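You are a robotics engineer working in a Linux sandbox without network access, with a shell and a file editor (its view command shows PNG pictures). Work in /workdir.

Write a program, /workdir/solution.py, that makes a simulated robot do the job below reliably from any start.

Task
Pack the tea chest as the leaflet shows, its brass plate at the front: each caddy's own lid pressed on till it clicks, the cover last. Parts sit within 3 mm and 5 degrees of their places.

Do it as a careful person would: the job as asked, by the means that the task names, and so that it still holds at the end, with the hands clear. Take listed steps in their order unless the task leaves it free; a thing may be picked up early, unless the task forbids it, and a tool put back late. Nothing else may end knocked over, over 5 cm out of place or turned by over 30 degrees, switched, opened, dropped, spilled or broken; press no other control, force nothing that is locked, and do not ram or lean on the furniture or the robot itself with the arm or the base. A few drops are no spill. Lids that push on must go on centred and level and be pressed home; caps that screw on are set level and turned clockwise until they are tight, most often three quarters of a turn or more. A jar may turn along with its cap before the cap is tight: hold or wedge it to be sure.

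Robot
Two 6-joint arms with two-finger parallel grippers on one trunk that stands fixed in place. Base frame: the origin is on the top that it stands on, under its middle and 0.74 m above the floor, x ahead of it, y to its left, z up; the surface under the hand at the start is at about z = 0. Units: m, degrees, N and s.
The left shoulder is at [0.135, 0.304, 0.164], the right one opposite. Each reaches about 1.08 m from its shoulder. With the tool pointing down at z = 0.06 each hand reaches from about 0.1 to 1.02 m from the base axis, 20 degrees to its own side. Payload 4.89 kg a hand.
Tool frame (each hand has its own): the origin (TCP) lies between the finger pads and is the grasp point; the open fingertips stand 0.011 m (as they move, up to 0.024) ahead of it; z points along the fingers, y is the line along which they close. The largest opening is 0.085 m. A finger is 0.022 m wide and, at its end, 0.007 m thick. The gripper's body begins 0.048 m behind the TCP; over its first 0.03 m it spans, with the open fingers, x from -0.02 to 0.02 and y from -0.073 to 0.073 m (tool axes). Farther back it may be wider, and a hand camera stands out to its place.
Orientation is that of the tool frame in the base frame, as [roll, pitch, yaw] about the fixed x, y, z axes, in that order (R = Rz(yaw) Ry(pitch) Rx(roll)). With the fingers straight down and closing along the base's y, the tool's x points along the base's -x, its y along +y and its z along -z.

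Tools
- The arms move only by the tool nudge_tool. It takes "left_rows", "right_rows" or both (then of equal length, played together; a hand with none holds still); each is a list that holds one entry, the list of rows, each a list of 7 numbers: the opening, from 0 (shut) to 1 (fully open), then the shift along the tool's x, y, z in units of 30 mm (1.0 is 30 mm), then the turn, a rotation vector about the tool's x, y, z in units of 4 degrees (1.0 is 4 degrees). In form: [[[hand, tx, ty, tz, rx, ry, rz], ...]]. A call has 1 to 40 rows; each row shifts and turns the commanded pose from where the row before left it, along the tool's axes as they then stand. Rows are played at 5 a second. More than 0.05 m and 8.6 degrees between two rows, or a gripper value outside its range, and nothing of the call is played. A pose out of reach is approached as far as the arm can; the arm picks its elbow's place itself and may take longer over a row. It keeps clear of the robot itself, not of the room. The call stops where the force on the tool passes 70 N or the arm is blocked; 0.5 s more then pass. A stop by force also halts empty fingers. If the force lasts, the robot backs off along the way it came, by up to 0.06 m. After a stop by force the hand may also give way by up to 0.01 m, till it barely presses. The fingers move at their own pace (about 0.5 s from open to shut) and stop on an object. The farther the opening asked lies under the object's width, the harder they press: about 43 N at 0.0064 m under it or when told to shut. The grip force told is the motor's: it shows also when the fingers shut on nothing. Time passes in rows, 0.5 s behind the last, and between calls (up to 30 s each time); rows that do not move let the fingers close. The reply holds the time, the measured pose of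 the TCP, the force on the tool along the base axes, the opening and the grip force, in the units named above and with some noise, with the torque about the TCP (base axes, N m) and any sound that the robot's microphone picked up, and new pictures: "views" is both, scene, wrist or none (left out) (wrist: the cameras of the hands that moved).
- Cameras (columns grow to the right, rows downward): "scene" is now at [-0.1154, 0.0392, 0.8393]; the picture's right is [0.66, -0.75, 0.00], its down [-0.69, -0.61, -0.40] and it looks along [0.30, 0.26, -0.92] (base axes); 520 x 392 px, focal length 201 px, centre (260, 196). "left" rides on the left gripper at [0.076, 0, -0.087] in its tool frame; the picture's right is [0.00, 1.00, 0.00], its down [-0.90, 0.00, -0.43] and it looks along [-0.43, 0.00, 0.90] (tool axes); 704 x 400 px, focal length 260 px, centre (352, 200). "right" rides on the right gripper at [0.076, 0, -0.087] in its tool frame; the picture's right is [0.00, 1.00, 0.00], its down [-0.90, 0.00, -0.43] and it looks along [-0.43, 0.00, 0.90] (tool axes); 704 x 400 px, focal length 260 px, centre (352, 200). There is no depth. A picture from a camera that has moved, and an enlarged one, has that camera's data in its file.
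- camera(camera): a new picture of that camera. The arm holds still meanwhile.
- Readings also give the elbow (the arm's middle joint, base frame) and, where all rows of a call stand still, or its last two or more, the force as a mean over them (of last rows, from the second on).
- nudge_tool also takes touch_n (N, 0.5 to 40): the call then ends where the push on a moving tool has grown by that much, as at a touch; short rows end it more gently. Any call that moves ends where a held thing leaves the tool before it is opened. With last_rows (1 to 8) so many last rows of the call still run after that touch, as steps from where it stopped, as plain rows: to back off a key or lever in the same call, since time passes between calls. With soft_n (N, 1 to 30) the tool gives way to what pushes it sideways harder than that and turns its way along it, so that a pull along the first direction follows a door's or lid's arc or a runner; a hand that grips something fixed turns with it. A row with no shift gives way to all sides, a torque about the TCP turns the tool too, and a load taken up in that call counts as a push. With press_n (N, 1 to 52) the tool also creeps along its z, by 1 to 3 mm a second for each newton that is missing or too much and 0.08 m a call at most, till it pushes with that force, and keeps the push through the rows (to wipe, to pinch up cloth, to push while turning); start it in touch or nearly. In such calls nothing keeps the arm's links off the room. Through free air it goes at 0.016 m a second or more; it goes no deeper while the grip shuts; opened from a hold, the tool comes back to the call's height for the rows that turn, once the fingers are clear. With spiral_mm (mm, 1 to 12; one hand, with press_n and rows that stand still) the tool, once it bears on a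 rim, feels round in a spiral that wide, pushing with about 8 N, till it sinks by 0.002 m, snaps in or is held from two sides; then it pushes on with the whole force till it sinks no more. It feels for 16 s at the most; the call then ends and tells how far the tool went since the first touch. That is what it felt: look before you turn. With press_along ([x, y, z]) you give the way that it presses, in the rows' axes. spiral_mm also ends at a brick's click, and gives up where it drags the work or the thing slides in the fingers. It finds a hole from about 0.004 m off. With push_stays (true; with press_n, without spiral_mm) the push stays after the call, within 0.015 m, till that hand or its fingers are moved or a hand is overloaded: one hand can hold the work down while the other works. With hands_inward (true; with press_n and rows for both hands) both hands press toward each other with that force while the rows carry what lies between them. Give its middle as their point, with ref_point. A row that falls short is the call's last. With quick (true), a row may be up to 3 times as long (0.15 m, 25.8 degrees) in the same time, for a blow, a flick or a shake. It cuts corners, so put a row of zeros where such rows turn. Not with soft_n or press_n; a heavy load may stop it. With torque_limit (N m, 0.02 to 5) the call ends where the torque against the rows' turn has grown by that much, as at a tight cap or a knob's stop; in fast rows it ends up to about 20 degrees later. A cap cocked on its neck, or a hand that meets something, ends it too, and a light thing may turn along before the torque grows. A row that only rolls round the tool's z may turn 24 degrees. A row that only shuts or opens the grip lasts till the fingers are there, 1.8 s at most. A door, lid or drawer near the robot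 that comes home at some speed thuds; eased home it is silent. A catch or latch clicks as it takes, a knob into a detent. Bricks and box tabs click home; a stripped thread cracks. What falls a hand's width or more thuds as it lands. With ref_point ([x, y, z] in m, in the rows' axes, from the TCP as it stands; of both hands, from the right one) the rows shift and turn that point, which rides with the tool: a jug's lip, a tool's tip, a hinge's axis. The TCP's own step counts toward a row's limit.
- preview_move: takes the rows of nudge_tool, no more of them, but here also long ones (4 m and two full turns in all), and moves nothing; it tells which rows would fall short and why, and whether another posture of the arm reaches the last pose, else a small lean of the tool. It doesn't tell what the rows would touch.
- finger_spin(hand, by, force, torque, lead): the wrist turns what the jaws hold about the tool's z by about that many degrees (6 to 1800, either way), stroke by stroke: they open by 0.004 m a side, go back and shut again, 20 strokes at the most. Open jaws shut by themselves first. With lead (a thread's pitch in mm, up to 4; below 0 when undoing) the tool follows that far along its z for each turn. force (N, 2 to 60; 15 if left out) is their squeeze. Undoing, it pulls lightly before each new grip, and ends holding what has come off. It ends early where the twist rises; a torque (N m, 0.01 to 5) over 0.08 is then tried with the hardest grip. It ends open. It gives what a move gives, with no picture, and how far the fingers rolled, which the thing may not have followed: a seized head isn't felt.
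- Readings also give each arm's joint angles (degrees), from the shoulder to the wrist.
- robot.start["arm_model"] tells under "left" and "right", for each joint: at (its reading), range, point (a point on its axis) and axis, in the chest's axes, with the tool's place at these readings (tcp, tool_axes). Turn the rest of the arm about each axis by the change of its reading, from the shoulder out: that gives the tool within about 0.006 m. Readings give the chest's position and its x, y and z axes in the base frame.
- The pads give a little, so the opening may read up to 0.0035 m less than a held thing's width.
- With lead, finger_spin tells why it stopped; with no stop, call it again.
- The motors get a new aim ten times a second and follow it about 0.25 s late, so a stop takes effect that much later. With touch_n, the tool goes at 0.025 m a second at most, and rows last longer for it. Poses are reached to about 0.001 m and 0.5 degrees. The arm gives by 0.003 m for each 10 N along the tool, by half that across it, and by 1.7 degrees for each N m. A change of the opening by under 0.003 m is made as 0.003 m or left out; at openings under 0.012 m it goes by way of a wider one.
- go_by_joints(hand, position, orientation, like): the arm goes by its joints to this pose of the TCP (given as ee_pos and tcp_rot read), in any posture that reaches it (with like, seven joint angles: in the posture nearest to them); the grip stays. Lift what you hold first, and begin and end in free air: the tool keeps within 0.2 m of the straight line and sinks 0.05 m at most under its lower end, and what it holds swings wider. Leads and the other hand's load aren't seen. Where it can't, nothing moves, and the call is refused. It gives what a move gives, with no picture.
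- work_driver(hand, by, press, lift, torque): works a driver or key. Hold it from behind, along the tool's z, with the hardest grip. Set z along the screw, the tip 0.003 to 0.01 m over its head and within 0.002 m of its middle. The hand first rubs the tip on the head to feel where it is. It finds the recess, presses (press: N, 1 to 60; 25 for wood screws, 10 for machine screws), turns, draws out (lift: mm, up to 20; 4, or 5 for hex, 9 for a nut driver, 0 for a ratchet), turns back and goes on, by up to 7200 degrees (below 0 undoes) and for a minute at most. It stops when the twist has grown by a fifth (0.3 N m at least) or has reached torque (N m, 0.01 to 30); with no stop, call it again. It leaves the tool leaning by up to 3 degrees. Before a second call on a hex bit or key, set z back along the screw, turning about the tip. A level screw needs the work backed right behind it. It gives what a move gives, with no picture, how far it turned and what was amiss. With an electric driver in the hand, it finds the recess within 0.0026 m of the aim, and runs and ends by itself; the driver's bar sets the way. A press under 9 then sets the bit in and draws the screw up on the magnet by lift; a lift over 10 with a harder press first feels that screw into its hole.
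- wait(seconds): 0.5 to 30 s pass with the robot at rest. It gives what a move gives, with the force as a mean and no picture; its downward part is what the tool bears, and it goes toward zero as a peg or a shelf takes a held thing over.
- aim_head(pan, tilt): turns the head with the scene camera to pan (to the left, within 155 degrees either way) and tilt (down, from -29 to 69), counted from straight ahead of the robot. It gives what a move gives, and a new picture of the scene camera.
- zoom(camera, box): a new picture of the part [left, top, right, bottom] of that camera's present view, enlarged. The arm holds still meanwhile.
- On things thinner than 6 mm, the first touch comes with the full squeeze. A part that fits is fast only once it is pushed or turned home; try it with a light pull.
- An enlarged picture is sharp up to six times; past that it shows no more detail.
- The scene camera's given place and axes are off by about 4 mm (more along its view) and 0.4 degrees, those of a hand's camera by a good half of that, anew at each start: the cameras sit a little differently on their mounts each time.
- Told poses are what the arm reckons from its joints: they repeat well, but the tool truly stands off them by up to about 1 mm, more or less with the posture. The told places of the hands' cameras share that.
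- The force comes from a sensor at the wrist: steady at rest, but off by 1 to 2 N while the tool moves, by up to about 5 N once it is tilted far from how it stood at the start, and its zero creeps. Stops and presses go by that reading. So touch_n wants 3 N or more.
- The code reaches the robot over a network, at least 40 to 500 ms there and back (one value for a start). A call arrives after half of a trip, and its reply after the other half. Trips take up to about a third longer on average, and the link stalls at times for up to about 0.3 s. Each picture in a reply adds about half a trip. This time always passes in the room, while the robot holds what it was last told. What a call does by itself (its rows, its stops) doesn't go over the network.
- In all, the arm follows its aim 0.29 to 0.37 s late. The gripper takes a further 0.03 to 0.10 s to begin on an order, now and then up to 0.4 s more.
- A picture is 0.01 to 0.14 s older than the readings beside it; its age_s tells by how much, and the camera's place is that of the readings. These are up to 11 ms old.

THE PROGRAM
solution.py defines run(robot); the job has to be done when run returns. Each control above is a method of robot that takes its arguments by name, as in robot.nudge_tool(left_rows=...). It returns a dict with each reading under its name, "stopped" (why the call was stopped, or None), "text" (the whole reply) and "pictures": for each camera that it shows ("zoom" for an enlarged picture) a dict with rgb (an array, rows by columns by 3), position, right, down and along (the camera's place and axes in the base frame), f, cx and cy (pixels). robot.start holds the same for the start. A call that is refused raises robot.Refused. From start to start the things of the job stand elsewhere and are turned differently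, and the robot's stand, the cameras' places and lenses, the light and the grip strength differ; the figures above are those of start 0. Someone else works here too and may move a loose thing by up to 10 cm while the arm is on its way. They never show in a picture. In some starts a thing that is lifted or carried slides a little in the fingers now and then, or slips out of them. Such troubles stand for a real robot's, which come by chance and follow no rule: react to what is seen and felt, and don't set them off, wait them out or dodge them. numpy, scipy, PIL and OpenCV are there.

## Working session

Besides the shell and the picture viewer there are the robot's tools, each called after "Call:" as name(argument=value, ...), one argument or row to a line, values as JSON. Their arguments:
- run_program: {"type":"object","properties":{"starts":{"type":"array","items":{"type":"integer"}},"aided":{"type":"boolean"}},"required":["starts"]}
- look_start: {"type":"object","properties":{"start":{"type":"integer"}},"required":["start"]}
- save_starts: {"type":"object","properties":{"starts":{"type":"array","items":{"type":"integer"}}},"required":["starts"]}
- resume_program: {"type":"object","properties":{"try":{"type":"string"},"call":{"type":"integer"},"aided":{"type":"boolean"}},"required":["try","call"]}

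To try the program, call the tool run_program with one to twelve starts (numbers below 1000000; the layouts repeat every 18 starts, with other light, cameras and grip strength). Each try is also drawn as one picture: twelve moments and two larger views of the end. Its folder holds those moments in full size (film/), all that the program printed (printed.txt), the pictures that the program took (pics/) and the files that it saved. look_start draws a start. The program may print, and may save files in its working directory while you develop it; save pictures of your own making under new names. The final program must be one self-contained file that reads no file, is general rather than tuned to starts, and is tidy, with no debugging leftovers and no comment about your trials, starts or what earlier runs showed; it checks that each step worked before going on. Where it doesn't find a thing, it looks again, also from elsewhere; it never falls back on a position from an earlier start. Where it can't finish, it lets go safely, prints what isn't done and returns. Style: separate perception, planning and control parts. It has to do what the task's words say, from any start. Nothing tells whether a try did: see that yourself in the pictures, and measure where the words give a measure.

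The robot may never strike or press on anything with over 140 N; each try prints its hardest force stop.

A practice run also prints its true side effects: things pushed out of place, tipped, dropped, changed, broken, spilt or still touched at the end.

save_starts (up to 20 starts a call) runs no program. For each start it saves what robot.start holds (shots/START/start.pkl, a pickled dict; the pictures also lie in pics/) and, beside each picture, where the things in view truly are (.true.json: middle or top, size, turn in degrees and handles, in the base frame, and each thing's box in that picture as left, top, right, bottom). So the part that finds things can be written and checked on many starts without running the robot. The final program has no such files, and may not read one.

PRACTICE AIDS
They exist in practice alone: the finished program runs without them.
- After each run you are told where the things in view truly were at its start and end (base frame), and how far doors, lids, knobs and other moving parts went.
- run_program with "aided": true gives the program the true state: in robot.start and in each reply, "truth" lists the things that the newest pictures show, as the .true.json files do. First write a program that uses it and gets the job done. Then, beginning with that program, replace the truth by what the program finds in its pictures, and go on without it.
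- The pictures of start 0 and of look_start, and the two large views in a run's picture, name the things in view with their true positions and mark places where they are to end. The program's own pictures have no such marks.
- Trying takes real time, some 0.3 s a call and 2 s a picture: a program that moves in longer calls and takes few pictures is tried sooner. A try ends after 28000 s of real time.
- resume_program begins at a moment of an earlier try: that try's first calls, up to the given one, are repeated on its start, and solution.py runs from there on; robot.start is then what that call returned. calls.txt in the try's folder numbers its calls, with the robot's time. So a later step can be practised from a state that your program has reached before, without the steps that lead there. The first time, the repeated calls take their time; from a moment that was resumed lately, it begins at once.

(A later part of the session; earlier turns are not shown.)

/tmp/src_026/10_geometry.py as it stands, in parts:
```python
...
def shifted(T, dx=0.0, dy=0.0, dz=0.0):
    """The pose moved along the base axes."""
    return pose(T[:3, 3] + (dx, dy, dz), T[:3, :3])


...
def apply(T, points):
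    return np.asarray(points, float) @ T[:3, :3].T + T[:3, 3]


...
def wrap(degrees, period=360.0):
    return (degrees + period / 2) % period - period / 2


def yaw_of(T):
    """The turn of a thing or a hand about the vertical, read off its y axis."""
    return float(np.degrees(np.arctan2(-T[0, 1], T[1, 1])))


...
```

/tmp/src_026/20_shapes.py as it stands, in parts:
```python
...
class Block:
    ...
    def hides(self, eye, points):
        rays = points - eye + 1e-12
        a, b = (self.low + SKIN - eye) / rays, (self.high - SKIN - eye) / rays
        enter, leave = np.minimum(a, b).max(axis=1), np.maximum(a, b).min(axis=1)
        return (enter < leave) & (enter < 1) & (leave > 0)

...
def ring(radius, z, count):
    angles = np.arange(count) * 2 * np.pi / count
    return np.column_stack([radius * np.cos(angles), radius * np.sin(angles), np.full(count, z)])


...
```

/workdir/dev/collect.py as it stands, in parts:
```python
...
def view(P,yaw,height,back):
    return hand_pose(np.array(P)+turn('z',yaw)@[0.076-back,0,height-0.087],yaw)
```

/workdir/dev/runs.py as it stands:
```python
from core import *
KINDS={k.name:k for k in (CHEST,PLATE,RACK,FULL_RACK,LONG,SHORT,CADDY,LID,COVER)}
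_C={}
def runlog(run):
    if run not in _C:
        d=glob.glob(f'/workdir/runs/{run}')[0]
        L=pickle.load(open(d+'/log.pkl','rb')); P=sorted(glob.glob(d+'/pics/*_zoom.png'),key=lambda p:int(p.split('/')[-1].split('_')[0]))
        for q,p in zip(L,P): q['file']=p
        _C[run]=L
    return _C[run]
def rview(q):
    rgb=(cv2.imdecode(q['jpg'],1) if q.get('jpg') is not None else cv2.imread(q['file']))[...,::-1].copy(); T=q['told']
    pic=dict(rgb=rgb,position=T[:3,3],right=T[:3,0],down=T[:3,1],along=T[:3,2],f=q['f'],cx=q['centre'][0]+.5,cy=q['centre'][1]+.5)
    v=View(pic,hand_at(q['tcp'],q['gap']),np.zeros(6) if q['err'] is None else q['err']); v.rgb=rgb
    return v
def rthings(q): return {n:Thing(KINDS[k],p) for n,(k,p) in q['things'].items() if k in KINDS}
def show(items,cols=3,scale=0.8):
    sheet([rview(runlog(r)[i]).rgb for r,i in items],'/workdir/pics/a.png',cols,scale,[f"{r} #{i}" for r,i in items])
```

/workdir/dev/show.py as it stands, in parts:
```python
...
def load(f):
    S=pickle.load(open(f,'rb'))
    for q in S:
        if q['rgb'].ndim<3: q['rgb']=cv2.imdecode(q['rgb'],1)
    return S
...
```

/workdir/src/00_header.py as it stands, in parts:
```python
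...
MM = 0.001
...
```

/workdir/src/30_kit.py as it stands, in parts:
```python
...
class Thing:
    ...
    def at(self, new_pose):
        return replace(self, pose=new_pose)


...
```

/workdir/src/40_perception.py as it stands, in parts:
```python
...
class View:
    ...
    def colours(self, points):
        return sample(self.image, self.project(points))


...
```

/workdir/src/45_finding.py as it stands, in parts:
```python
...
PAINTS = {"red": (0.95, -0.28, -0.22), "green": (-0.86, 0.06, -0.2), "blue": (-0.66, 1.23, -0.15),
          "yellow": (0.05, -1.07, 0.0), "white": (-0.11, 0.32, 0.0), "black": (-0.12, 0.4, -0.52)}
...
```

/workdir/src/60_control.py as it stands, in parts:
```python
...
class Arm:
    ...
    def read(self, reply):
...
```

```bash
cd /workdir/dev; cat > t_yaw.py <<'E'
from runs import *
import runs,os
for d in sorted(glob.glob('/workdir/runs/'+sys.argv[1])):
    if not os.path.exists(d+'/log.pkl'): continue
    try: L=pickle.load(open(d+'/log.pkl','rb'))
    except Exception: continue
    if not L or not isinstance(L[0],dict) or not any(q.get('truth') for q in L): continue
    out=[]
    for c in PAINTS:
        seq=[]
        for q in L:
            t=next((t for t in q['truth'] or [] if t['name']==f'{c} tea caddy'),None)
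            l=next((t for t in q['truth'] or [] if t['name']==f'{c} caddy lid'),None)
            if not t or f'{c} caddy' not in q['things']: continue
            z=t['centre'][2]
            st='H' if z>.06 else 'T' if z<.034 else ('L' if l and .063<l['centre'][2]<.069 and norm(np.subtract(l['centre'],t['centre'])[:2])<.01 else 'P')
            e=round(wrap(t['yaw']+90-yaw_of(q['things'][f'{c} caddy'][1]))) if st in 'TH' else round(wrap(t['yaw']+90))
            if st=='T': seq=[(st,e)]
            elif not seq or seq[-1]!=(st,e): seq.append((st,e))
        if len(seq)>1: out.append(''.join(f'{a}{b}' for a,b in seq))
    if out: print(os.path.basename(d),' | '.join(out))
E
python3 t_yaw.py '0[23]*' | cut -c1-200
```

```text
020_start4 T-2H-2P-2L-2 | T-1H0P-1L-1 | T-1H-1P-1L0 | T0H0P0L0 | T0H0P0L0 | T1H0P0L0
021_start0 T-1H-108P-1L-1 | T-1H-89P0L0L-1 | T0H-9P0L0 | T1H4P0L0L1 | T0H15P0L0 | T0H9P0L0L-1
021_start1 T0H-1P1P-9P-4 | T0H-9P0L0H-89H-44H-89H-39H31P-5 | T0H-5P1P-9P-5 | T0H-7P0P-10P-6 | T0H29P0P-10P-5 | T0H-12P0P-10P-6
021_start11 T-2H-15P-2L-2 | T0H90P0L0 | T0H-21P-1L-1 | T0H-2P-1L-1 | T0H12P0L0 | T0H-24P1L1
021_start12 T-1H33P0 | T0H1P0
021_start2 T0H-27P1L1 | T-1H-12P-1L0 | T-1H-18P0L0 | T-1H2P0L0 | T-1H-54P-1L-1 | T1H-11P1L1
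021_start3 T0H-31P0P-4P-3 | T0H3P0L0H-90H-10H-89H-5P4 | T-1H34P0P-4 | T0H-1P0P-4 | T0H2P0P-4 | T0H17P0P-4
021_start5 T0H-17P0L0 | T0H-7P0L0 | T0H-4P0L0 | T0H-1P0L0 | T0H2P0L0 | T0H-33P-1L-1
021_start6 T0H37P0L0 | T0H-5P0L0 | T0H12P0L1 | T-1H-11P0L0 | T0H-24P0L0 | T-1H23P-1L-2
021_start7 T0H-21P0L-1 | T0H5P0L0 | T-1H-12P0L0 | T0H-8P1L1 | T0H-36P0L0 | T0H-2P-1L-1
021_start8 T-1H-34P-1P-2L-2 | T0H2P0L1 | T-1H32P0L0 | T0H4P0L0 | T0H-27P0L0 | T0H8P0L-6
021_start9 T0H-4P-1L-1 | T0H0P0L0 | T1H-11P1L1L2 | T0H0P0L0 | T1H-8P1L1 | T0H-1P0L-1
026_start18 T-2H-109P-1 | T0H-85P1L1L0 | T0H-5P3L4 | T0H1P1P0 | T0H15P0
026_start20 T0H-10P0 | T0H3P0
026_start30 T-1H33P1 | T1H36P1L1 | T1H21P1
026_start31 T0P4 | T0H-10P-1 | T0H10P0
026_start32 T-1H-21P-2 | T0H2P0 | T-1H-21P-1 | T1H-4P0 | T-1H-14P-1
026_start34 T0P-70 | T-1H-8P-1L-1 | T-1H-13P-1 | T-1H2P-1 | T0H-6P-1
030_start19 T1H-4P1 | T1H31P1 | T0H-13P-1
030_start20 T0H-18P-2 | T0H-12
030_start25 T0H-11P1 | T-1H-10P0
030_start28 T0P3 | T0H-23P0 | T-1H23P-1
```

```bash
cd /workdir; a=$(grep -n "install black lid" runs/021_start8/log.txt | head -1 | cut -d: -f1); sed -n "$a,+45p" runs/021_start8/log.txt | cut -c1-170 | grep -v "fit_held"; for r in 026_start31:green 030_start28:green 026_start18:blue; do echo == $r; a=$(grep -n "install ${r#*:} caddy" runs/${r%:*}/log.txt | head -1 | cut -d: -f1); sed -n "$a,+50p" runs/${r%:*}/log.txt | cut -c1-170 | awk '/check_seated/{exit} {print}' | grep -v "picture#\|examine\|read_label\|\] plan\|bring_over\|grasp " | tail -22; done
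```

```text
[492 753s] install black lid
[492 753s] examine black lid
[495 756s]  picture#69 left (454.4,87.8,142.0 y0.3 t0.2) f620
[495 756s]   fit#69 refit lid 0.95 (468.9,88.6,0.0 y-0.0 t0.0) moved[-3.2  1.3  0. ] err[-1.1  0.6 -0.7] dyaw 68.0 TILT 0 black
[495 756s] plan black lid 
[496 756s]   -> left pick (468.9,88.6,23.7 y-0.0 t0.0) drop (306.6,-22.8,81.8 y44.8 t0.0) w 0.048
[496 756s] grasp black lid left  black caddy
[498 759s]  picture#70 left (468.9,88.1,105.1 y-0.2 t0.2) f620
[498 759s]   fit#70 refit lid 0.92 (468.6,88.7,0.0 y-0.0 t0.0) moved[-0.3  0.1  0. ] err[-1.4  0.7 -0.7] dyaw 68.0 TILT 0 black
[500 765s]       at (468.9,89.2,23.9 y-0.2 t0.2) aim [468.6  88.7  23.7] F [ 1.2 -0.7  0.7] M [ 7. 17.  1.] 6
[501 767s]   gap 0.0476
[501 767s] bring_over black lid 
[505 772s]  picture#71 left (331.0,1.9,123.4 y44.6 t0.3) f452
[505 772s]   fit#71 refit caddy 0.96 (306.6,-22.7,8.1 y-0.2 t0.0) moved[0.1 0.1 0. ] err[-1.4  1.3  0.3] dyaw -0.2 TILT 0 black
[505 772s] set_down  
[507 775s]       at (307.2,-22.9,94.0 y44.7 t4.9) aim [306.9 -22.8  93.9] F [ 0.9 -0.1  0.8] M [-5. 15.  3.]
[508 777s]       at (307.8,-23.3,91.5 y44.8 t4.8) aim [306.9 -22.8  87.6] F [1.2 1.3 9.6] M [-20.  10.   2.]
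[509 778s]       at (307.8,-22.6,91.2 y44.7 t4.9) aim [306.9 -21.7  87.6] F [ 1.2 -0.6  9.5] M [-24.  -1.   2.]
[510 780s]       at (308.5,-23.1,91.1 y44.8 t4.8) aim [308.  -22.8  87.6] F [ 0.2  0.6 10.5] M [-14.   4.   2.]
[511 782s]       at (308.8,-22.3,91.1 y44.7 t4.7) aim [308.  -21.7  87.6] F [-0.9 -0.8  9.7] M [-25.  -1.  -3.]
[512 783s]       at (307.7,-23.2,91.1 y44.8 t4.9) aim [305.8 -22.8  87.6] F [2.9 0.1 7.8] M [-15.  -2.   7.]
[513 785s]       at (307.9,-24.0,90.9 y44.7 t4.9) aim [306.9 -23.9  87.6] F [2.1 0.2 8. ] M [-11.  -2.   6.]
[514 786s]       at (307.3,-22.7,90.6 y44.8 t4.9) aim [305.8 -21.7  87.6] F [ 2.9 -0.4  9.1] M [-11.  -5.   6.]
[515 788s]       at (307.6,-22.2,90.9 y44.8 t4.7) aim [306.9 -20.6  87.6] F [ 1.  -3.3  7. ] M [-8. -8.  0.]
[516 790s]       at (308.7,-23.7,91.0 y44.7 t4.7) aim [308.  -23.9  87.6] F [-0.5  0.6  8. ] M [-11.  10.   0.]
[517 791s]       at (308.6,-21.8,91.0 y44.7 t4.7) aim [308.  -20.6  87.6] F [-0.2 -2.2  7.2] M [-24.   8.  -4.]
[518 793s]       at (307.4,-24.0,91.0 y44.8 t4.9) aim [305.8 -23.9  87.6] F [2.7 0.6 7.9] M [-19.   7.   5.]
[519 794s]       at (309.8,-22.5,90.6 y44.7 t4.7) aim [309.1 -21.7  87.6] F [-0.9 -0.6  8.2] M [-22.   0.  -1.]
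[520 796s]       at (309.8,-23.2,90.5 y44.7 t4.7) aim [309.1 -22.8  87.6] F [-1.5  0.2  7.9] M [-18.  -2.  -1.]
[521 798s]       at (307.4,-21.7,90.6 y44.8 t4.9) aim [305.8 -20.6  87.6] F [ 4.1 -1.1  6.7] M [-22.   7.   6.]
[522 799s]       at (307.0,-22.3,90.8 y44.8 t4.9) aim [304.7 -21.7  87.6] F [ 3.7 -0.1  7.5] M [-19.   4.   7.]
[523 801s]       at (309.2,-21.9,90.8 y44.7 t4.7) aim [309.1 -20.6  87.6] F [-0.7 -1.9  7.5] M [-19.   7.  -3.]
[524 802s]       at (306.7,-23.2,90.7 y44.8 t4.9) aim [304.7 -22.8  87.6] F [2.9 0.4 7.5] M [-22.  -2.   7.]
[525 804s]       at (309.3,-24.3,90.3 y44.7 t4.7) aim [309.1 -23.9  87.6] F [0.1 0.2 7.8] M [-12.  19.   1.]
[526 806s]       at (308.2,-26.0,90.3 y44.8 t4.8) aim [306.9 -25.   87.6] F [1.2 0.4 8.6] M [-22.  -2.   3.]
[527 807s]       at (306.7,-22.2,90.5 y44.8 t4.9) aim [304.7 -20.6  87.6] F [ 3.8 -1.9  6.8] M [-16.   0.   6.]
[528 809s]       at (308.8,-25.8,90.1 y44.7 t4.7) aim [308.  -25.   87.6] F [0.4 0.4 7.6] M [-17.  20.   1.]
[529 810s]       at (305.2,-23.5,87.0 y44.7 t4.9) aim [304.7 -23.9  87.6] F [ 1.2 -0.2  1.4] M [ 1. 17.  3.]
[530 812s]       at (305.1,-23.4,86.1 y44.7 t4.9) aim [304.7 -23.9  85.9] F [ 1.  -0.3  1.6] M [-1. 13.  2.]
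[531 814s]    stopped stopped in row 2 (left hand): the force on the tool changed by as much as was asked; the commanded pose now li heard None gap 0.0476 0.0852
[531 814s]       at (305.2,-23.7,84.9 y44.7 t4.9) aim [304.7 -23.9  79.9] F [1.  0.1 0.8] M [-7. 15.  2.] 5
[532 815s]       at (305.2,-23.7,84.8 y44.7 t5.0) aim [304.7 -23.9  82.9] F [0.7 0.2 3.1] M [-4. 14.  3.]
[533 817s]       at (304.8,-24.5,84.0 y44.7 t5.1) aim [304.7 -23.9  80.9] F [0.5 0.  7. ] M [ 5. 11.  3.]
[536 821s]       at (304.9,-23.2,119.2 y44.7 t4.9) aim [304.7 -23.9 118.5] F [0.8 0.1 0.5] M [ 3. 15.  2.]
== 026_start31:green
== 030_start28:green
== 026_start18:blue
[431 659s] install blue caddy
[434 662s]   fit#68 refit caddy 0.94 (101.8,233.4,0.0 y-0.0 t0.0) moved[1.4 1.5 0. ] err[0.8 0.4 0.3] dyaw -9.0 TILT 0 blue
[434 662s]   label True err[0.8 0.4 0.3] dyaw -0.5 TILT 0 blue
[435 662s]   -> right pick (108.7,230.7,76.2 y-21.5 t20.0) drop (217.7,437.8,84.3 y-29.5 t20.0) w 0.043
[437 666s]   fit#69 refit caddy 0.95 (101.7,233.4,0.0 y8.5 t0.0) moved[-0.1 -0.   0. ] err[0.7 0.4 0.3] dyaw -0.5 TILT 0 blue
[439 669s]       at (108.3,230.9,75.8 y-21.5 t19.8) aim [108.6 230.7  76.2] F [ 0.2 -1.3  0.9] M [16. -2. -3.] 6
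[440 671s]   gap 0.0424
[444 674s]   fit#70 fit_held caddy 0.77 (242.3,424.5,100.2 y0.7 t0.2) moved[0.1 0.8 0.1] err[-0.7  1.5  2.5] dyaw -3.3 TILT 2 blue
[444 674s]   fit#70 fit_held caddy 0.78 (242.4,424.5,98.1 y0.7 t0.2) moved[ 0.1  0.7 -2. ] err[-0.7  1.4  0.4] dyaw -3.3 TILT 2 blue
[444 674s]   fit#70 fit_held caddy 0.84 (244.0,423.6,98.0 y0.7 t1.9) moved[ 0.8  0.3 -2.1] err[0.  1.  0.2] dyaw -3.3 TILT 2 blue
[444 674s]   fit#70 refit chest 0.93 (240.5,383.8,0.2 y0.6 t0.0) moved[-0.3  0.1  0.1] 
[444 674s] set_down  
[446 677s]       at (217.4,437.4,133.5 y-29.7 t20.0) aim [217.  437.3 133.1] F [ 0.4 -1.  -0.2] M [10.  1.  0.]
[447 678s]       at (217.5,437.5,126.7 y-29.7 t20.0) aim [217.  437.3 126.8] F [ 0.4 -0.9 -0.1] M [13.  1. -1.]
[448 680s]       at (217.5,437.4,125.5 y-29.7 t20.0) aim [217.  437.3 125.1] F [ 0.2 -0.9 -0. ] M [8. 0. 0.]
[449 682s]    stopped stopped in row 3 (right hand): the force on the tool changed by as much as was asked; the commanded pose now l heard None gap 0.0108 0.042
[449 682s]       at (217.2,437.3,87.1 y-29.7 t20.1) aim [217.  437.3  85.1] F [ 0.3 -1.8  1.6] M [15. -2. -3.] 5
[450 684s]       at (217.4,437.3,87.0 y-29.7 t20.2) aim [217.  437.3  85.1] F [ 0.2 -2.1  4.1] M [ 7. 11.  2.]
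[453 688s]       at (217.1,437.3,120.8 y-29.7 t20.1) aim [217.  437.3 121.5] F [ 0.2 -1.   0.1] M [10.  4. -3.]
[453 688s]   => set_down 2.9sed: -e expression #1, char 1: unknown command: ','
sed: -e expression #1, char 1: unknown command: ','
```

```bash
cd /workdir/dev; sed -i 's/return (enter < leave) & (enter < 1) & (leave > 0)/return (0 < enter) \& (enter < leave) \& (enter < 1)/' ../src/20_shapes.py; grep -n "enter < 1" ../src/20_shapes.py
cat > t_tea.py <<'E'
from runs import *
import runs,os,re
def pattern(view,caddy,z=0.058,n=360):
    rings=[apply(caddy.pose,ring(r*MM,z,n)) for r in np.arange(5,18.1,.5)]
    g=np.log(view.colours(np.array(rings)).mean(axis=-1)+10); g=g-uniform_filter1d(g,45,axis=1,mode='wrap'); return g/norm(g)
def match(p,view,caddy,z=0.058):
    best=[]
    for dx,dy in product(np.arange(-1.2,1.3,.4),repeat=2):
        q=pattern(view,caddy.at(shifted(caddy.pose,dx*MM,dy*MM)),z)
        c=np.fft.ifft(np.fft.fft(q,axis=1)*np.fft.fft(p,axis=1).conj(),axis=1).real.sum(0)
        k=c.argmax(); a,b,d=c[k-1],c[k],c[(k+1)%360]
        best.append((b,wrap(k+(d-a)/(2*(2*b-a-d))),dx,dy,np.sort(np.r_[c[(k+np.arange(20,340))%360]])[-1]))
    return max(best)
def cases(run):
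    L=runlog(run); txt=open(f'/workdir/runs/{run}/log.txt').read()
    for c in PAINTS:
        n=f'{c} caddy'
        m=list(re.finditer(rf'picture#(\d+)[^\n]*\n(?:[^\n]*fit#[^\n]*\n)*[^\n]*read_label  {n}\n[^\n]*label True',txt))
        s=list(re.finditer(rf'offset_from_seat {n}\n(?:[^\n]*preview[^\n]*\n)*[^\n]*picture#(\d+)',txt))
        if m and s:
            i,j=int(m[-1][1]),int(s[-1][1]); yield c,L,i,j,rthings(L[i+1])[n],rthings(L[j+1])[n],rthings(L[j+1])['chest']
if __name__=='__main__':
  for d in sorted(glob.glob('/workdir/runs/'+sys.argv[1])):
    run=os.path.basename(d)
    if not os.path.exists(d+'/log.pkl'): continue
    runs._C.clear(); out=[]
    for c,L,i,j,a,b,ch in cases(run):
        r=match(pattern(rview(L[i]),a),rview(L[j]),b); out.append(f"{c[:3]} {r[1]+yaw_of(b.pose)-yaw_of(ch.pose):+.1f} ({r[0]:.2f}/{r[4]:.2f} {r[2]:+.1f}{r[3]:+.1f})")
    print(run,' '.join(out),flush=True)
E
python3 t_tea.py '04[07]*' | cut -c1-220
```

```text
32:        return (0 < enter) & (enter < leave) & (enter < 1)
040_start72 red +0.1 (0.86/0.08 +0.0+0.0) gre -0.3 (0.86/0.11 +0.0+0.0) blu -0.0 (0.92/0.11 +0.0+0.0) yel +0.1 (0.92/0.17 +0.0+0.0) whi -0.0 (0.97/0.10 +0.0+0.0) bla +0.1 (0.94/0.07 +0.0+0.0)
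040_start73 red +0.1 (0.90/0.08 +0.0+0.0) gre -0.3 (0.88/0.11 +0.0+0.0) blu -0.0 (0.93/0.14 +0.0+0.0) yel +0.1 (0.96/0.13 +0.0+0.0) whi -0.1 (0.96/0.11 +0.0+0.0) bla -0.3 (0.93/0.08 +0.0+0.0)
040_start74 red -0.0 (0.87/0.08 +0.0+0.0) gre +0.1 (0.82/0.10 +0.4+0.0) blu -0.0 (0.91/0.13 +0.0+0.0) yel +0.1 (0.92/0.16 +0.0+0.0) whi +0.0 (0.96/0.10 +0.0+0.0) bla -0.2 (0.95/0.09 +0.0+0.0)
040_start75 red -0.1 (0.85/0.10 +0.4+0.0) gre -0.1 (0.87/0.10 +0.0+0.0) blu +1.1 (0.91/0.14 +0.0+0.0) yel -0.1 (0.90/0.18 +0.4+0.0) whi +0.0 (0.92/0.09 +0.4-0.4) bla -0.3 (0.95/0.07 +0.0+0.0)
040_start76 red -2.4 (0.88/0.06 +0.0+0.0) gre +0.3 (0.85/0.10 +0.0+0.0) blu +0.2 (0.93/0.10 +0.0+0.0) yel -0.1 (0.93/0.15 +0.0+0.0) whi -0.1 (0.93/0.11 +0.0+0.0) bla -0.4 (0.96/0.10 +0.0+0.0)
040_start77 red +0.0 (0.86/0.08 +0.0+0.0) gre +0.2 (0.83/0.12 +0.0+0.0) blu +0.3 (0.90/0.13 +0.0+0.0) yel +0.1 (0.89/0.19 +0.4+0.0) whi -0.1 (0.94/0.11 +0.4+0.0) bla +0.3 (0.96/0.08 +0.0+0.0)
040_start79 red -0.3 (0.88/0.10 +0.0+0.0) gre -5.8 (0.86/0.14 +0.0+0.0) blu -0.1 (0.97/0.07 +0.0+0.0) yel -0.1 (0.91/0.20 +0.4+0.4) whi +0.1 (0.92/0.11 +0.0+0.0) bla +0.1 (0.94/0.08 +0.0+0.0)
040_start81 red +0.1 (0.86/0.09 +0.0+0.0) gre -0.4 (0.85/0.11 +0.0+0.0) blu +0.2 (0.90/0.12 +0.0+0.0) yel +0.0 (0.92/0.16 +0.0+0.0) whi +0.2 (0.96/0.11 +0.0+0.0) bla -0.1 (0.96/0.08 +0.0+0.0)
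040_start82 red -0.3 (0.83/0.08 +0.0+0.0) gre -0.2 (0.80/0.12 +0.0+0.0) blu -0.1 (0.91/0.14 +0.0+0.0) yel -2.2 (0.91/0.17 +0.0+0.0) whi -0.2 (0.94/0.10 +0.0+0.0) bla +0.3 (0.96/0.08 +0.0+0.0)
040_start83 red +0.1 (0.86/0.08 +0.4+0.0) gre +0.0 (0.81/0.10 +0.0+0.0) blu -0.4 (0.90/0.12 +0.0+0.0) yel -0.0 (0.91/0.18 +0.4+0.0) whi +0.3 (0.91/0.11 +0.0+0.0) bla +0.0 (0.95/0.06 +0.0+0.0)
047_start102 red +0.2 (0.82/0.11 +0.0+0.0) gre -0.3 (0.84/0.11 +0.0+0.0) blu +0.7 (0.88/0.12 +0.0+0.0) yel -0.2 (0.88/0.22 +0.4+0.0) whi -0.4 (0.93/0.11 +0.0+0.0) bla +0.3 (0.96/0.08 +0.0+0.0)
047_start103 red -0.4 (0.88/0.09 +0.0+0.0) gre +0.3 (0.88/0.13 +0.0+0.0) blu -0.4 (0.90/0.10 +0.0+0.0) yel +0.2 (0.88/0.16 +0.0+0.0) whi +0.4 (0.91/0.12 +0.4+0.4) bla -0.1 (0.94/0.08 +0.0+0.0)
047_start104 red -0.1 (0.83/0.07 +0.0+0.0) gre -0.1 (0.81/0.12 +0.0+0.0) blu +0.1 (0.91/0.12 +0.0+0.0) yel -0.2 (0.91/0.17 +0.4+0.0) whi +0.1 (0.95/0.11 +0.0+0.0) bla -0.5 (0.93/0.07 +0.0+0.0)
047_start105 red -0.2 (0.86/0.07 +0.0+0.0) gre -0.2 (0.88/0.11 +0.0+0.0) blu -0.5 (0.91/0.12 +0.0+0.0) yel -0.1 (0.93/0.16 +0.0+0.0) whi -0.1 (0.94/0.10 +0.0+0.0) bla +0.1 (0.96/0.09 +0.0+0.0)
047_start106 red -3.4 (0.84/0.09 +0.0+0.0) gre +0.3 (0.83/0.10 +0.0+0.0) blu +0.1 (0.89/0.14 +0.0+0.0) yel -0.1 (0.91/0.21 +0.0+0.0) whi +0.2 (0.93/0.11 +0.0-0.4) bla -0.1 (0.96/0.08 +0.0+0.0)
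047_start107 red -0.2 (0.85/0.10 +0.4+0.0) gre +0.0 (0.80/0.12 +0.0+0.0) blu +0.2 (0.91/0.17 +0.0+0.0) yel +0.1 (0.93/0.20 +0.0+0.0) whi -0.0 (0.95/0.11 +0.0-0.4) bla -0.1 (0.96/0.07 +0.0+0.0)
047_start90 
047_start92 red +0.1 (0.88/0.08 +0.0+0.0) gre +0.2 (0.87/0.12 +0.0+0.0) blu -0.0 (0.90/0.12 +0.0+0.0) yel -0.1 (0.92/0.17 +0.4+0.0) whi -0.3 (0.96/0.10 +0.0+0.0) bla +0.0 (0.96/0.08 +0.0+0.0)
047_start96 red -0.3 (0.85/0.08 +0.0+0.0) gre -0.1 (0.77/0.13 +0.0+0.0) blu +0.2 (0.92/0.13 +0.0+0.0) yel +0.0 (0.90/0.19 +0.0+0.0) whi +0.0 (0.94/0.12 +0.0+0.0) bla -0.3 (0.96/0.08 +0.0+0.0)
047_start97 red -0.4 (0.90/0.08 +0.0+0.0) gre +0.4 (0.93/0.11 +0.0+0.0) blu +0.3 (0.96/0.08 +0.0+0.0) yel +0.0 (0.90/0.15 +0.0+0.0) whi -0.4 (0.92/0.09 +0.4+0.0) bla -0.2 (0.95/0.07 +0.0+0.0)
047_start98 red -0.2 (0.88/0.09 +0.0+0.0) gre -0.3 (0.80/0.12 +0.4+0.0) blu +0.0 (0.93/0.12 +0.0+0.0) yel -0.0 (0.92/0.16 +0.4+0.0) whi -0.0 (0.92/0.10 +0.4-0.4) bla +3.3 (0.94/0.08 +0.0+0.0)
047_start99 red +0.1 (0.83/0.10 +0.0+0.0) gre +0.7 (0.79/0.12 +0.4+0.0) blu -0.8 (0.89/0.13 +0.0+0.0) yel -0.3 (0.89/0.19 +0.0+0.0) whi +0.0 (0.93/0.12 +0.0+0.0) bla +0.3 (0.96/0.08 +0.0+0.0)
```

```bash
cd /workdir; for r in "047_start92:did not close" "047_start103:did not close" "047_start103:caught on a rim"; do echo "== $r"; a=$(grep -n "${r#*:}" runs/${r%:*}/log.txt | head -1 | cut -d: -f1); sed -n "$((a-16)),$((a+22))p" runs/${r%:*}/log.txt | grep -v "picture#\|preview\|SETBACK [if]" | cut -c1-150; done
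```

```text
== 047_start92:did not close
[314 509s]   fit#44 refit caddy 0.87 (317.8,328.1,8.1 y0.7 t0.0) moved[0.3 0.1 0. ] 
[314 509s]   => offset_from_seat 0.4
[314 509s] install blue caddy
[314 509s] examine blue caddy
[317 511s]   fit#45 refit caddy 0.96 (208.6,233.0,0.0 y-0.0 t0.0) moved[0.4 0.5 0. ] 
[317 511s] read_label  blue caddy
[317 511s]   label True 
[317 511s] plan blue caddy chest  
[318 511s]   -> right pick (208.6,233.0,73.8 y2.3 t0.0) drop (258.1,443.3,81.8 y-14.3 t0.0) w 0.043 open 0.059  righting 0 chest
[318 511s] grasp blue caddy
[320 515s]   fit#46 refit caddy 0.95 (208.5,232.7,0.0 y17.3 t0.0) moved[-0.  -0.3  0. ] 
[322 518s]       at (208.8,233.3,118.8 y2.3 t0.0) aim [208.5 232.7 118.8] F [ 0.9 -0.   0.2] M [ 1. 11.  1.] 6
[323 520s]       at (209.1,233.1,73.7 y2.3 t0.0) aim [208.5 232.7  73.8] F [ 1.  -0.2  0. ] M [ 5. 14.  0.] 6
[324 522s] mislay blue caddy
[326 525s] SETBACK grasp the fingers did not close on it
[327 526s] install blue caddy
[327 526s] locate blue caddy   
[336 536s]   ANYHOW caddy 0.2 round [209. 233.  30.] None
[336 536s] locate blue caddy   
[345 558s]   ANYHOW caddy 0.2 round [150. 166.  30.] None
[345 558s] locate blue caddy   
[359 578s]   ANYHOW caddy 0.2 round [150. 386.  30.] None
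== 047_start103:did not close
[419 567s]   fit#54 refit chest 0.93 (288.4,435.1,0.3 y0.0 t0.0) moved[-0.3 -0.3  0.3] 
[419 567s]   fit#54 refit caddy 0.86 (260.1,376.3,8.3 y0.0 t0.0) moved[ 0.7 -0.7 -0. ] 
[419 567s]   => offset_from_seat 1.0
[419 567s] install green lid
[419 567s] examine green lid
[422 570s]   fit#55 refit lid 0.87 (361.4,125.0,0.0 y-0.0 t0.0) moved[-1.   0.9  0. ] 
[422 570s] plan green lid green caddy  
[427 582s]   -> left pick (361.4,125.0,23.7 y-0.0 t0.0) drop (317.4,493.5,82.1 y-45.0 t0.0) w 0.048 open 0.064  righting 0 green caddy
[427 582s] grasp green lid
[429 586s]   fit#56 refit lid 0.88 (362.3,125.5,0.0 y-0.0 t0.0) moved[0.9 0.4 0. ] 
[431 589s]       at (362.6,126.0,68.5 y-0.1 t0.1) aim [362.3 125.5  68.7] F [-0.4 -0.4  0.6] M [ 5. -6.  1.] 6
[432 592s]       at (362.4,125.9,23.2 y-0.1 t0.1) aim [362.3 125.5  23.7] F [-0.8  0.1 -0.2] M [ -1. -10.   1.] 6
[433 593s] mislay green lid
[435 596s] SETBACK grasp the fingers did not close on it
[436 597s] install green lid
[436 597s] locate green lid   
[445 605s]   ANYHOW lid 0.2 round [362. 125.   7.] s0.97 at [333.3 186.7   7.3] tilt 180 
[454 623s]   ANYHOW lid 0.05 round [333. 187.   7.] s0.92 at [333.4 186.7   7.6] tilt 4 
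[454 623s] plan_to_table green lid
[457 631s] plan green lid   
[458 631s]   -> left pick (334.5,186.7,24.0 y-1.6 t3.7) drop (330.0,195.1,23.7 y-0.0 t0.0) w 0.048 open 0.064  righting 0 None
[458 631s] grasp green lid
[460 634s]   fit#64 refit lid 0.93 (333.1,186.6,0.3 y73.4 t3.7) moved[ 0.1 -0.2  0. ] 
[462 637s]       at (337.5,186.7,68.8 y-1.4 t3.5) aim [337.5 186.2  68.9] F [-0.1 -0.7  0.3] M [11. -1.  0.] 6
[463 641s]       at (335.2,186.6,23.7 y-1.4 t3.5) aim [334.6 186.4  24. ] F [0.5 0.1 0.6] M [0. 9. 2.] 6
[464 642s]   gap 0.048
[464 642s] bring_over
== 047_start103:caught on a rim
[239 319s]   fit#32 fit_held caddy 0.90 (343.5,410.4,97.9 y-0.3 t0.1) moved[-0.2 -0.5 -0.8] 
[239 319s]   fit#32 fit_held caddy 0.90 (343.6,410.3,97.9 y-0.3 t0.1) moved[-0.1 -0.5 -0.8] 
[239 319s]   fit#32 fit_held caddy 0.89 (343.6,410.3,97.9 y-0.3 t0.1) moved[-0.1 -0.5 -0.8] 
[239 319s]   fit#32 refit chest 0.78 (288.4,435.4,-0.1 y0.0 t0.0) moved[-0.2 -0.6 -0.1] 
[239 319s] set_down  
[241 322s]       at (323.1,428.6,132.8 y-45.3 t0.2) aim [318.  435.4 133.4] F [-0.2 -0.2 -0.4] M [ 8. -9.  1.]
[242 323s]       at (323.2,428.7,125.8 y-45.3 t0.1) aim [318.  435.4 125.4] F [-0.1 -1.   1.5] M [10.  0.  1.]
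[243 324s]       at (323.2,428.5,125.8 y-45.3 t0.1) aim [318.  435.4 124.2] F [ 0.1 -0.5  4.6] M [4. 5. 2.]
[244 326s]       at (323.2,428.5,125.8 y-45.3 t0.1) aim [318.  434.4 124.2] F [ 0.  -0.7  4.7] M [6. 6. 2.]
[245 327s]       at (323.4,429.1,125.7 y-45.3 t0.0) aim [319.  435.4 124.2] F [-0.5 -0.7  4.7] M [2. 8. 1.]
[246 328s]       at (322.9,429.5,125.8 y-45.3 t0.2) aim [317.  435.4 124.2] F [ 0.9 -0.7  4.8] M [-2. -3.  3.]
[247 330s]       at (323.2,429.9,125.8 y-45.3 t0.0) aim [318.  436.4 124.2] F [-0.2 -1.1  5.8] M [2. 8. 1.]
[248 331s]       at (323.8,428.0,125.7 y-45.3 t0.2) aim [319.  434.4 124.2] F [-0.9  0.9  5.6] M [ 8. 13. -4.]
[249 332s]       at (322.7,427.7,125.8 y-45.3 t0.3) aim [317.  434.4 124.2] F [1.3 0.8 5.4] M [ 6. -2.  2.]
[250 334s]       at (323.5,429.4,125.5 y-45.3 t0.1) aim [319.  436.4 124.2] F [-0.9 -0.7  6.2] M [-3. 13. -2.]
[251 335s]       at (323.1,429.5,125.5 y-45.2 t0.2) aim [317.  436.4 124.2] F [ 0.7 -0.5  5.9] M [-11.  -7.   3.]
[251 335s] SETBACK set_down it caught on a rim
[252 336s] install red caddy
[252 336s] bring_over
[255 337s]   fit#33 fit_held caddy 0.85 (347.0,404.4,99.2 y-0.3 t0.2) moved[ 0.  -0.2 -0. ] 
[255 337s]   fit#33 fit_held caddy 0.88 (347.3,404.1,98.3 y-0.3 t0.2) moved[ 0.4 -0.5 -0.9] 
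[255 337s]   fit#33 fit_held caddy 0.89 (347.7,403.8,98.3 y-0.3 t0.5) moved[ 0.5 -0.6 -0.9] 
[255 337s]   fit#33 fit_held caddy 0.89 (347.7,403.8,98.3 y-0.3 t0.5) moved[ 0.5 -0.6 -0.9] 
[255 337s]   fit#33 refit chest 0.76 (288.2,435.3,-0.2 y0.0 t0.0) moved[-0.1 -0.  -0.1] 
[255 337s] set_down  
[257 340s]       at (321.5,430.3,132.7 y-44.8 t0.2) aim [317.8 435.6 133.3] F [ 0.3 -0.6 -0.4] M [15.  2.  1.]
[258 341s]       at (321.7,431.0,124.9 y-44.8 t0.2) aim [317.8 435.6 125.3] F [ 0.2 -0.9  0.1] M [12.  2.  2.]
[259 343s]       at (321.8,431.0,124.1 y-44.8 t0.2) aim [317.8 435.6 124.1] F [-0.  -0.8  1. ] M [14. -2.  2.]
[260 344s]       at (321.8,431.3,123.6 y-44.8 t0.3) aim [317.8 435.6 122.9] F [ 0.  -0.1  2.8] M [18. -2.  2.]
[261 345s]       at (321.9,431.5,122.2 y-44.8 t0.3) aim [317.8 436.6 122.9] F [-0.5 -0.1  0.7] M [14. -9.  2.]
[262 347s]       at (321.1,432.2,121.0 y-44.8 t0.2) aim [317.8 436.6 121.7] F [-0.  -0.4  0.5] M [ 5. -1.  1.]
[263 349s]       at (321.1,432.1,81.9 y-44.8 t0.3) aim [317.8 436.6  82.3] F [-3.2 -1.5  1. ] M [25.  6.  1.] 5
[264 351s]       at (321.0,432.1,81.6 y-44.8 t0.2) aim [317.8 436.6  79.9] F [-1.8 -1.4  3.8] M [18.  4.  1.]
[267 354s]   => set_down 0.3
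[267 354s] check_seated red caddy
[267 354s] offset_from_seat red caddy
```

```bash
cd /workdir; a=$(grep -n "caught on a rim" runs/047_start103/log.txt | head -1 | cut -d: -f1); sed -n "$((a-50)),$((a-16))p" runs/047_start103/log.txt | cut -c1-170; sed -n '224,241p' runs/047_start103/calls.txt | cut -c1-200
```

```text
[204 272s]   fit#28 refit chest 0.81 (288.6,436.1,0.1 y-0.0 t0.0) moved[0.1 0.4 0.1] 
[204 272s] set_down  
[206 275s]       at (317.4,493.5,134.4 y0.2 t0.1) aim [317.4 493.9 134.1] F [ 0.3 -0.2 -0.3] M [8. 2. 1.]
[207 276s]       at (317.3,493.5,126.1 y0.2 t0.1) aim [317.4 493.9 126.1] F [-0.1 -0.  -0.5] M [3. 2. 1.]
[208 278s]       at (317.4,493.9,124.9 y0.2 t0.1) aim [317.4 493.9 124.9] F [-0.2 -0.3 -0.3] M [7. 2. 2.]
[209 279s]       at (317.5,494.0,123.9 y0.2 t0.1) aim [317.4 493.9 123.7] F [-0.1 -0.4  0.1] M [ 2. -1.  1.]
[210 280s]       at (317.5,494.0,122.6 y0.2 t0.1) aim [317.4 493.9 122.5] F [-0.5 -0.3  0.4] M [ 5. -6.  1.]
[211 283s]       at (317.2,493.2,83.4 y0.2 t0.1) aim [317.4 493.9  83.1] F [-0.6 -0.6  0.1] M [ 9. -7.  0.] 5
[212 284s]       at (317.6,493.9,82.0 y0.2 t0.1) aim [317.4 493.9  81.4] F [-0.3 -0.7  1.8] M [10. -1.  1.]
[213 286s]       at (317.7,493.8,82.0 y0.2 t0.2) aim [317.4 493.9  79.4] F [-1.  -1.6  6.4] M [12. -1.  2.]
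[216 289s]   => set_down -0.1
[216 289s] check_seated green caddy
[216 289s] offset_from_seat green caddy
[219 292s]  picture#29 left (304.6,445.1,155.2 y30.1 t15.0) f378
[219 292s]   fit#29 refit chest 0.90 (288.5,436.0,-0.1 y0.0 t0.0) moved[-0.1 -0.2 -0.1] 
[219 292s]   fit#29 refit caddy 0.82 (317.6,494.4,7.9 y0.0 t0.0) moved[0.1 0.4 0. ] 
[219 292s]   => offset_from_seat 0.4
[219 292s] install red caddy
[219 292s] examine red caddy
[226 303s]  picture#30 right (115.0,240.2,163.7 y-0.2 t0.1) f620
[226 303s]   fit#30 refit caddy 0.95 (128.6,236.5,0.0 y-0.0 t0.0) moved[-3.4 -3.9  0. ] 
[226 303s] read_label  red caddy
[226 303s]   label True 
[226 303s] plan red caddy chest  
[229 307s]   -> right pick (128.6,236.5,73.8 y-32.0 t0.0) drop (317.5,436.0,81.7 y-45.0 t0.0) w 0.043 open 0.059  righting 0 chest
[229 307s] grasp red caddy
[231 309s]  picture#31 right (129.1,236.3,117.9 y-31.9 t0.1) f620
[231 309s]   fit#31 refit caddy 0.97 (128.5,236.6,0.0 y13.0 t0.0) moved[-0.   0.1  0. ] 
[233 311s]       at (129.1,236.4,118.0 y-31.9 t0.0) aim [128.5 236.6 118.8] F [ 0.  -1.   0.1] M [14.  0.  2.] 6
[234 314s]       at (129.0,236.8,73.3 y-31.9 t0.0) aim [128.5 236.6  73.8] F [ 0.9 -0.5  0.8] M [ 7. 13.  0.] 6
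[235 316s]   gap 0.0429
[235 316s] bring_over
[239 319s]  picture#32 right (343.7,410.6,172.2 y-45.3 t0.1) f322
[239 319s]   fit#32 fit_held caddy 0.89 (343.2,410.6,98.7 y-0.3 t0.1) moved[-0.5 -0.2 -0. ] 
[239 319s]   fit#32 fit_held caddy 0.90 (343.5,410.4,97.9 y-0.3 t0.1) moved[-0.2 -0.5 -0.8] 
224 297.3 s preview_move
225 302.6 s nudge_tool
226 302.7 s zoom
227 304.0 s preview_move
228 307.1 s nudge_tool
229 307.2 s preview_move
230 309.3 s nudge_tool
231 309.4 s zoom
232 310.3 s nudge_tool
233 311.2 s nudge_tool
234 313.8 s nudge_tool
235 315.5 s nudge_tool
236 316.6 s nudge_tool
237 316.7 s preview_move
238 319.0 s nudge_tool
239 319.0 s zoom
240 320.1 s nudge_tool
241 321.8 s nudge_tool
```

```bash
cd /workdir; cat > dev/t_drift.py <<'E'
import re,glob,sys,numpy as np
for f in sorted(glob.glob('/workdir/runs/'+sys.argv[1]+'/log.txt')):
    out=[]
    for l in open(f):
        m=re.match(r'\[(\d+) .*at \(([-\d.]+),([-\d.]+),([-\d.]+) .*aim \[([^\]]*)\] F \[([^\]]*)\]',l)
        if m:
            d=np.array([float(m[i]) for i in (2,3)])-np.array(m[5].split(),float)[:2]; F=np.array(m[6].split(),float)
            if np.hypot(*d)>2.2 and np.linalg.norm(F)<2.5: out.append(f"{m[1]}:{np.hypot(*d):.1f}")
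    print(f.split('/')[-2],' '.join(out))
E
python3 dev/t_drift.py '04[07]*' | cut -c1-250
```

```text
040_start72 
040_start73 
040_start74 
040_start75 
040_start76 
040_start77 
040_start78 
040_start79 
040_start80 
040_start81 
040_start82 
040_start83 
047_start102 
047_start103 241:8.5 242:8.5 257:6.5 258:6.0 259:6.1 261:6.5 262:5.5
047_start104 
047_start105 
047_start106 
047_start107 
047_start90 
047_start92 
047_start96 
047_start97 611:2.3
047_start98 
047_start99 
```

```bash
cd /workdir; cat > solution.py <<'E'
def run(robot):
    print(robot.start['text'][:900])
    r = robot.nudge_tool(right_rows=[[[0, 0.035/0.03, 0, 0, 0, 0, 0]]]); print(r['text'][:1200])
    r = robot.nudge_tool(right_rows=[[[0, 0, 0, 0.04/0.03, 0, 0, 0]]+[[0]*7]*4]); print(r['text'][:500])
    raise SystemError
E
```

```text
(no output)
```

Call:
resume_program(
  try="047_start103",
  call=239,
)

```text
start 103: the program crashed; ended at 322 s after 2 calls; force stops 0; side effects: caddy red is still touched; picture: runs/048_start103/film.png
truly, at the start (base frame, m): long divider middle [0.287, 0.67, 0.026], turned -90.0 degrees; short divider middle [0.247, 0.67, 0.026], turned -90.0 degrees; short divider middle [0.207, 0.67, 0.026], turned -90.0 degrees; green tea caddy middle [0.297, 0.205, 0.03], turned -85.0 degrees; red tea caddy middle [0.129, 0.237, 0.03], turned -77.0 degrees; yellow tea caddy middle [0.298, 0.293, 0.03], turned -80.0 degrees; blue tea caddy middle [0.207, 0.266, 0.03], turned -92.0 degrees; white tea caddy middle [0.214, 0.084, 0.03], turned -101.0 degrees; black tea caddy middle [0.21, 0.181, 0.03], turned -80.0 degrees; chest cover middle [0.407, 0.68, 0.037], turned -90.0 degrees; green caddy lid middle [0.362, 0.125, 0.008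], turned -96.0 degrees; red caddy lid middle [0.372, 0.283, 0.008], turned -83.0 degrees; yellow caddy lid middle [0.417, 0.356, 0.008], turned -82.0 degrees; blue caddy lid middle [0.429, 0.175, 0.008], turned -92.0 degrees; white caddy lid middle [0.442, 0.279, 0.008], turned -91.0 degrees; black caddy lid middle [0.404, 0.476, 0.008], turned -86.0 degrees
truly, at the end (base frame, m): long divider middle [0.289, 0.435, 0.03], turned -90.0 degrees; short divider middle [0.29, 0.464, 0.03], turned -180.0 degrees; short divider middle [0.29, 0.406, 0.03], turned 180.0 degrees; green tea caddy middle [0.318, 0.494, 0.038], turned -90.0 degrees; red tea caddy middle [0.324, 0.429, 0.088], turned -90.0 degrees; yellow tea caddy middle [0.298, 0.293, 0.03], turned -80.0 degrees; blue tea caddy middle [0.207, 0.266, 0.03], turned -92.0 degrees; white tea caddy middle [0.214, 0.084, 0.03], turned -101.0 degrees; black tea caddy middle [0.21, 0.181, 0.03], turned -80.0 degrees; chest cover middle [0.407, 0.68, 0.037], turned -90.0 degrees; green caddy lid middle [0.362, 0.125, 0.008], turned -96.0 degrees; red caddy lid middle [0.372, 0.283, 0.008], turned -83.0 degrees; yellow caddy lid middle [0.417, 0.356, 0.008], turned -82.0 degrees; blue caddy lid middle [0.429, 0.175, 0.008], turned -92.0 degrees; white caddy lid middle [0.442, 0.279, 0.008], turned -91.0 degrees; black caddy lid middle [0.404, 0.476, 0.008], turned -86.0 degrees
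1.24 times; it has an f, cx and cy of its own
time: 320.2
left_ee_pos: [-0.373, 0.6706, 0.3604]
left_tcp_rot: [179.9, -0.2, -30.1]
left_wrist_force: [0.0, -0.6, 0.6]
left_wrist_torque: [0.08, 0.02, 0.01]
left_finger_gap: 0.0852
left_grasp_force: 0.0
left_joint angles: [-165.4, -1.2, 0.0, 89.1, 87.8, 90.1, -15.5]
left_elbow: [0.07, 0.425, 0.589]
right_ee_pos: [0.323, 0.4294, 0.1716]
right_tcp_rot: [179.8, -0.1, 134.7]
right_wrist_force: [-0.1, -1.3, -0.3]
right_wrist_torque: [0.17, -0.01, 0.01]
right_finger_gap: 0.0429
right_grasp_force: 42.0
right_joint angles: [64.1, 71.6, 0.0, 1.2, 73.1, 90.0, 109.4]
right_elbow: [0.2299, -0.0535, 0.2979]
right hand out of reach, approached as far as the arm can: row 1 (row 1: joint 3 at its end (1 is at the shoulder); short by 0.008 m and 0.0 degrees)
right joints allow a turn about the tool's z of: [60.0, -280.0]
chest position: [-0.0001, 0.0, 0.164]
chest axes: [[1.0, 0.0, 0.0], [0.0, 1.0, 0.0], [0.0, 0.0, 1.0]]
head pan, tilt: [56.5, 54.4]
time: 321.9
left_ee_pos: [-0.3729, 0.6707, 0.3604]
left_tcp_rot: [179.9, -0.2, -30.1]
left_wrist_force: [0.1, -0.3, 0.1]
left_mean force: [-0.01, -0.48, 0.4]
left_wrist_torque: [0.04, 0.04, 0.0]
left_finger_gap: 0.0852
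left_grasp_force: 0.0
left_joint angles: [-165.4, -1.2, 0.0, 89.2, 87.8, 90.1, -15.5]
left_elbow: [0.07, 0.425, 0.589]
right_ee_pos: [0.3232, 0.4293, 0.1322]
right_tcp_rot: [179.8, 0.0, 134.7]
right_wrist_force: [-0.1, -1.5, 0.0]
right_mean force: [0.1, -0.65, -0.64]
right_wrist_t
Traceback (most recent call last):
  File "solution.py", line 5, in run
    raise SystemError
SystemError
```

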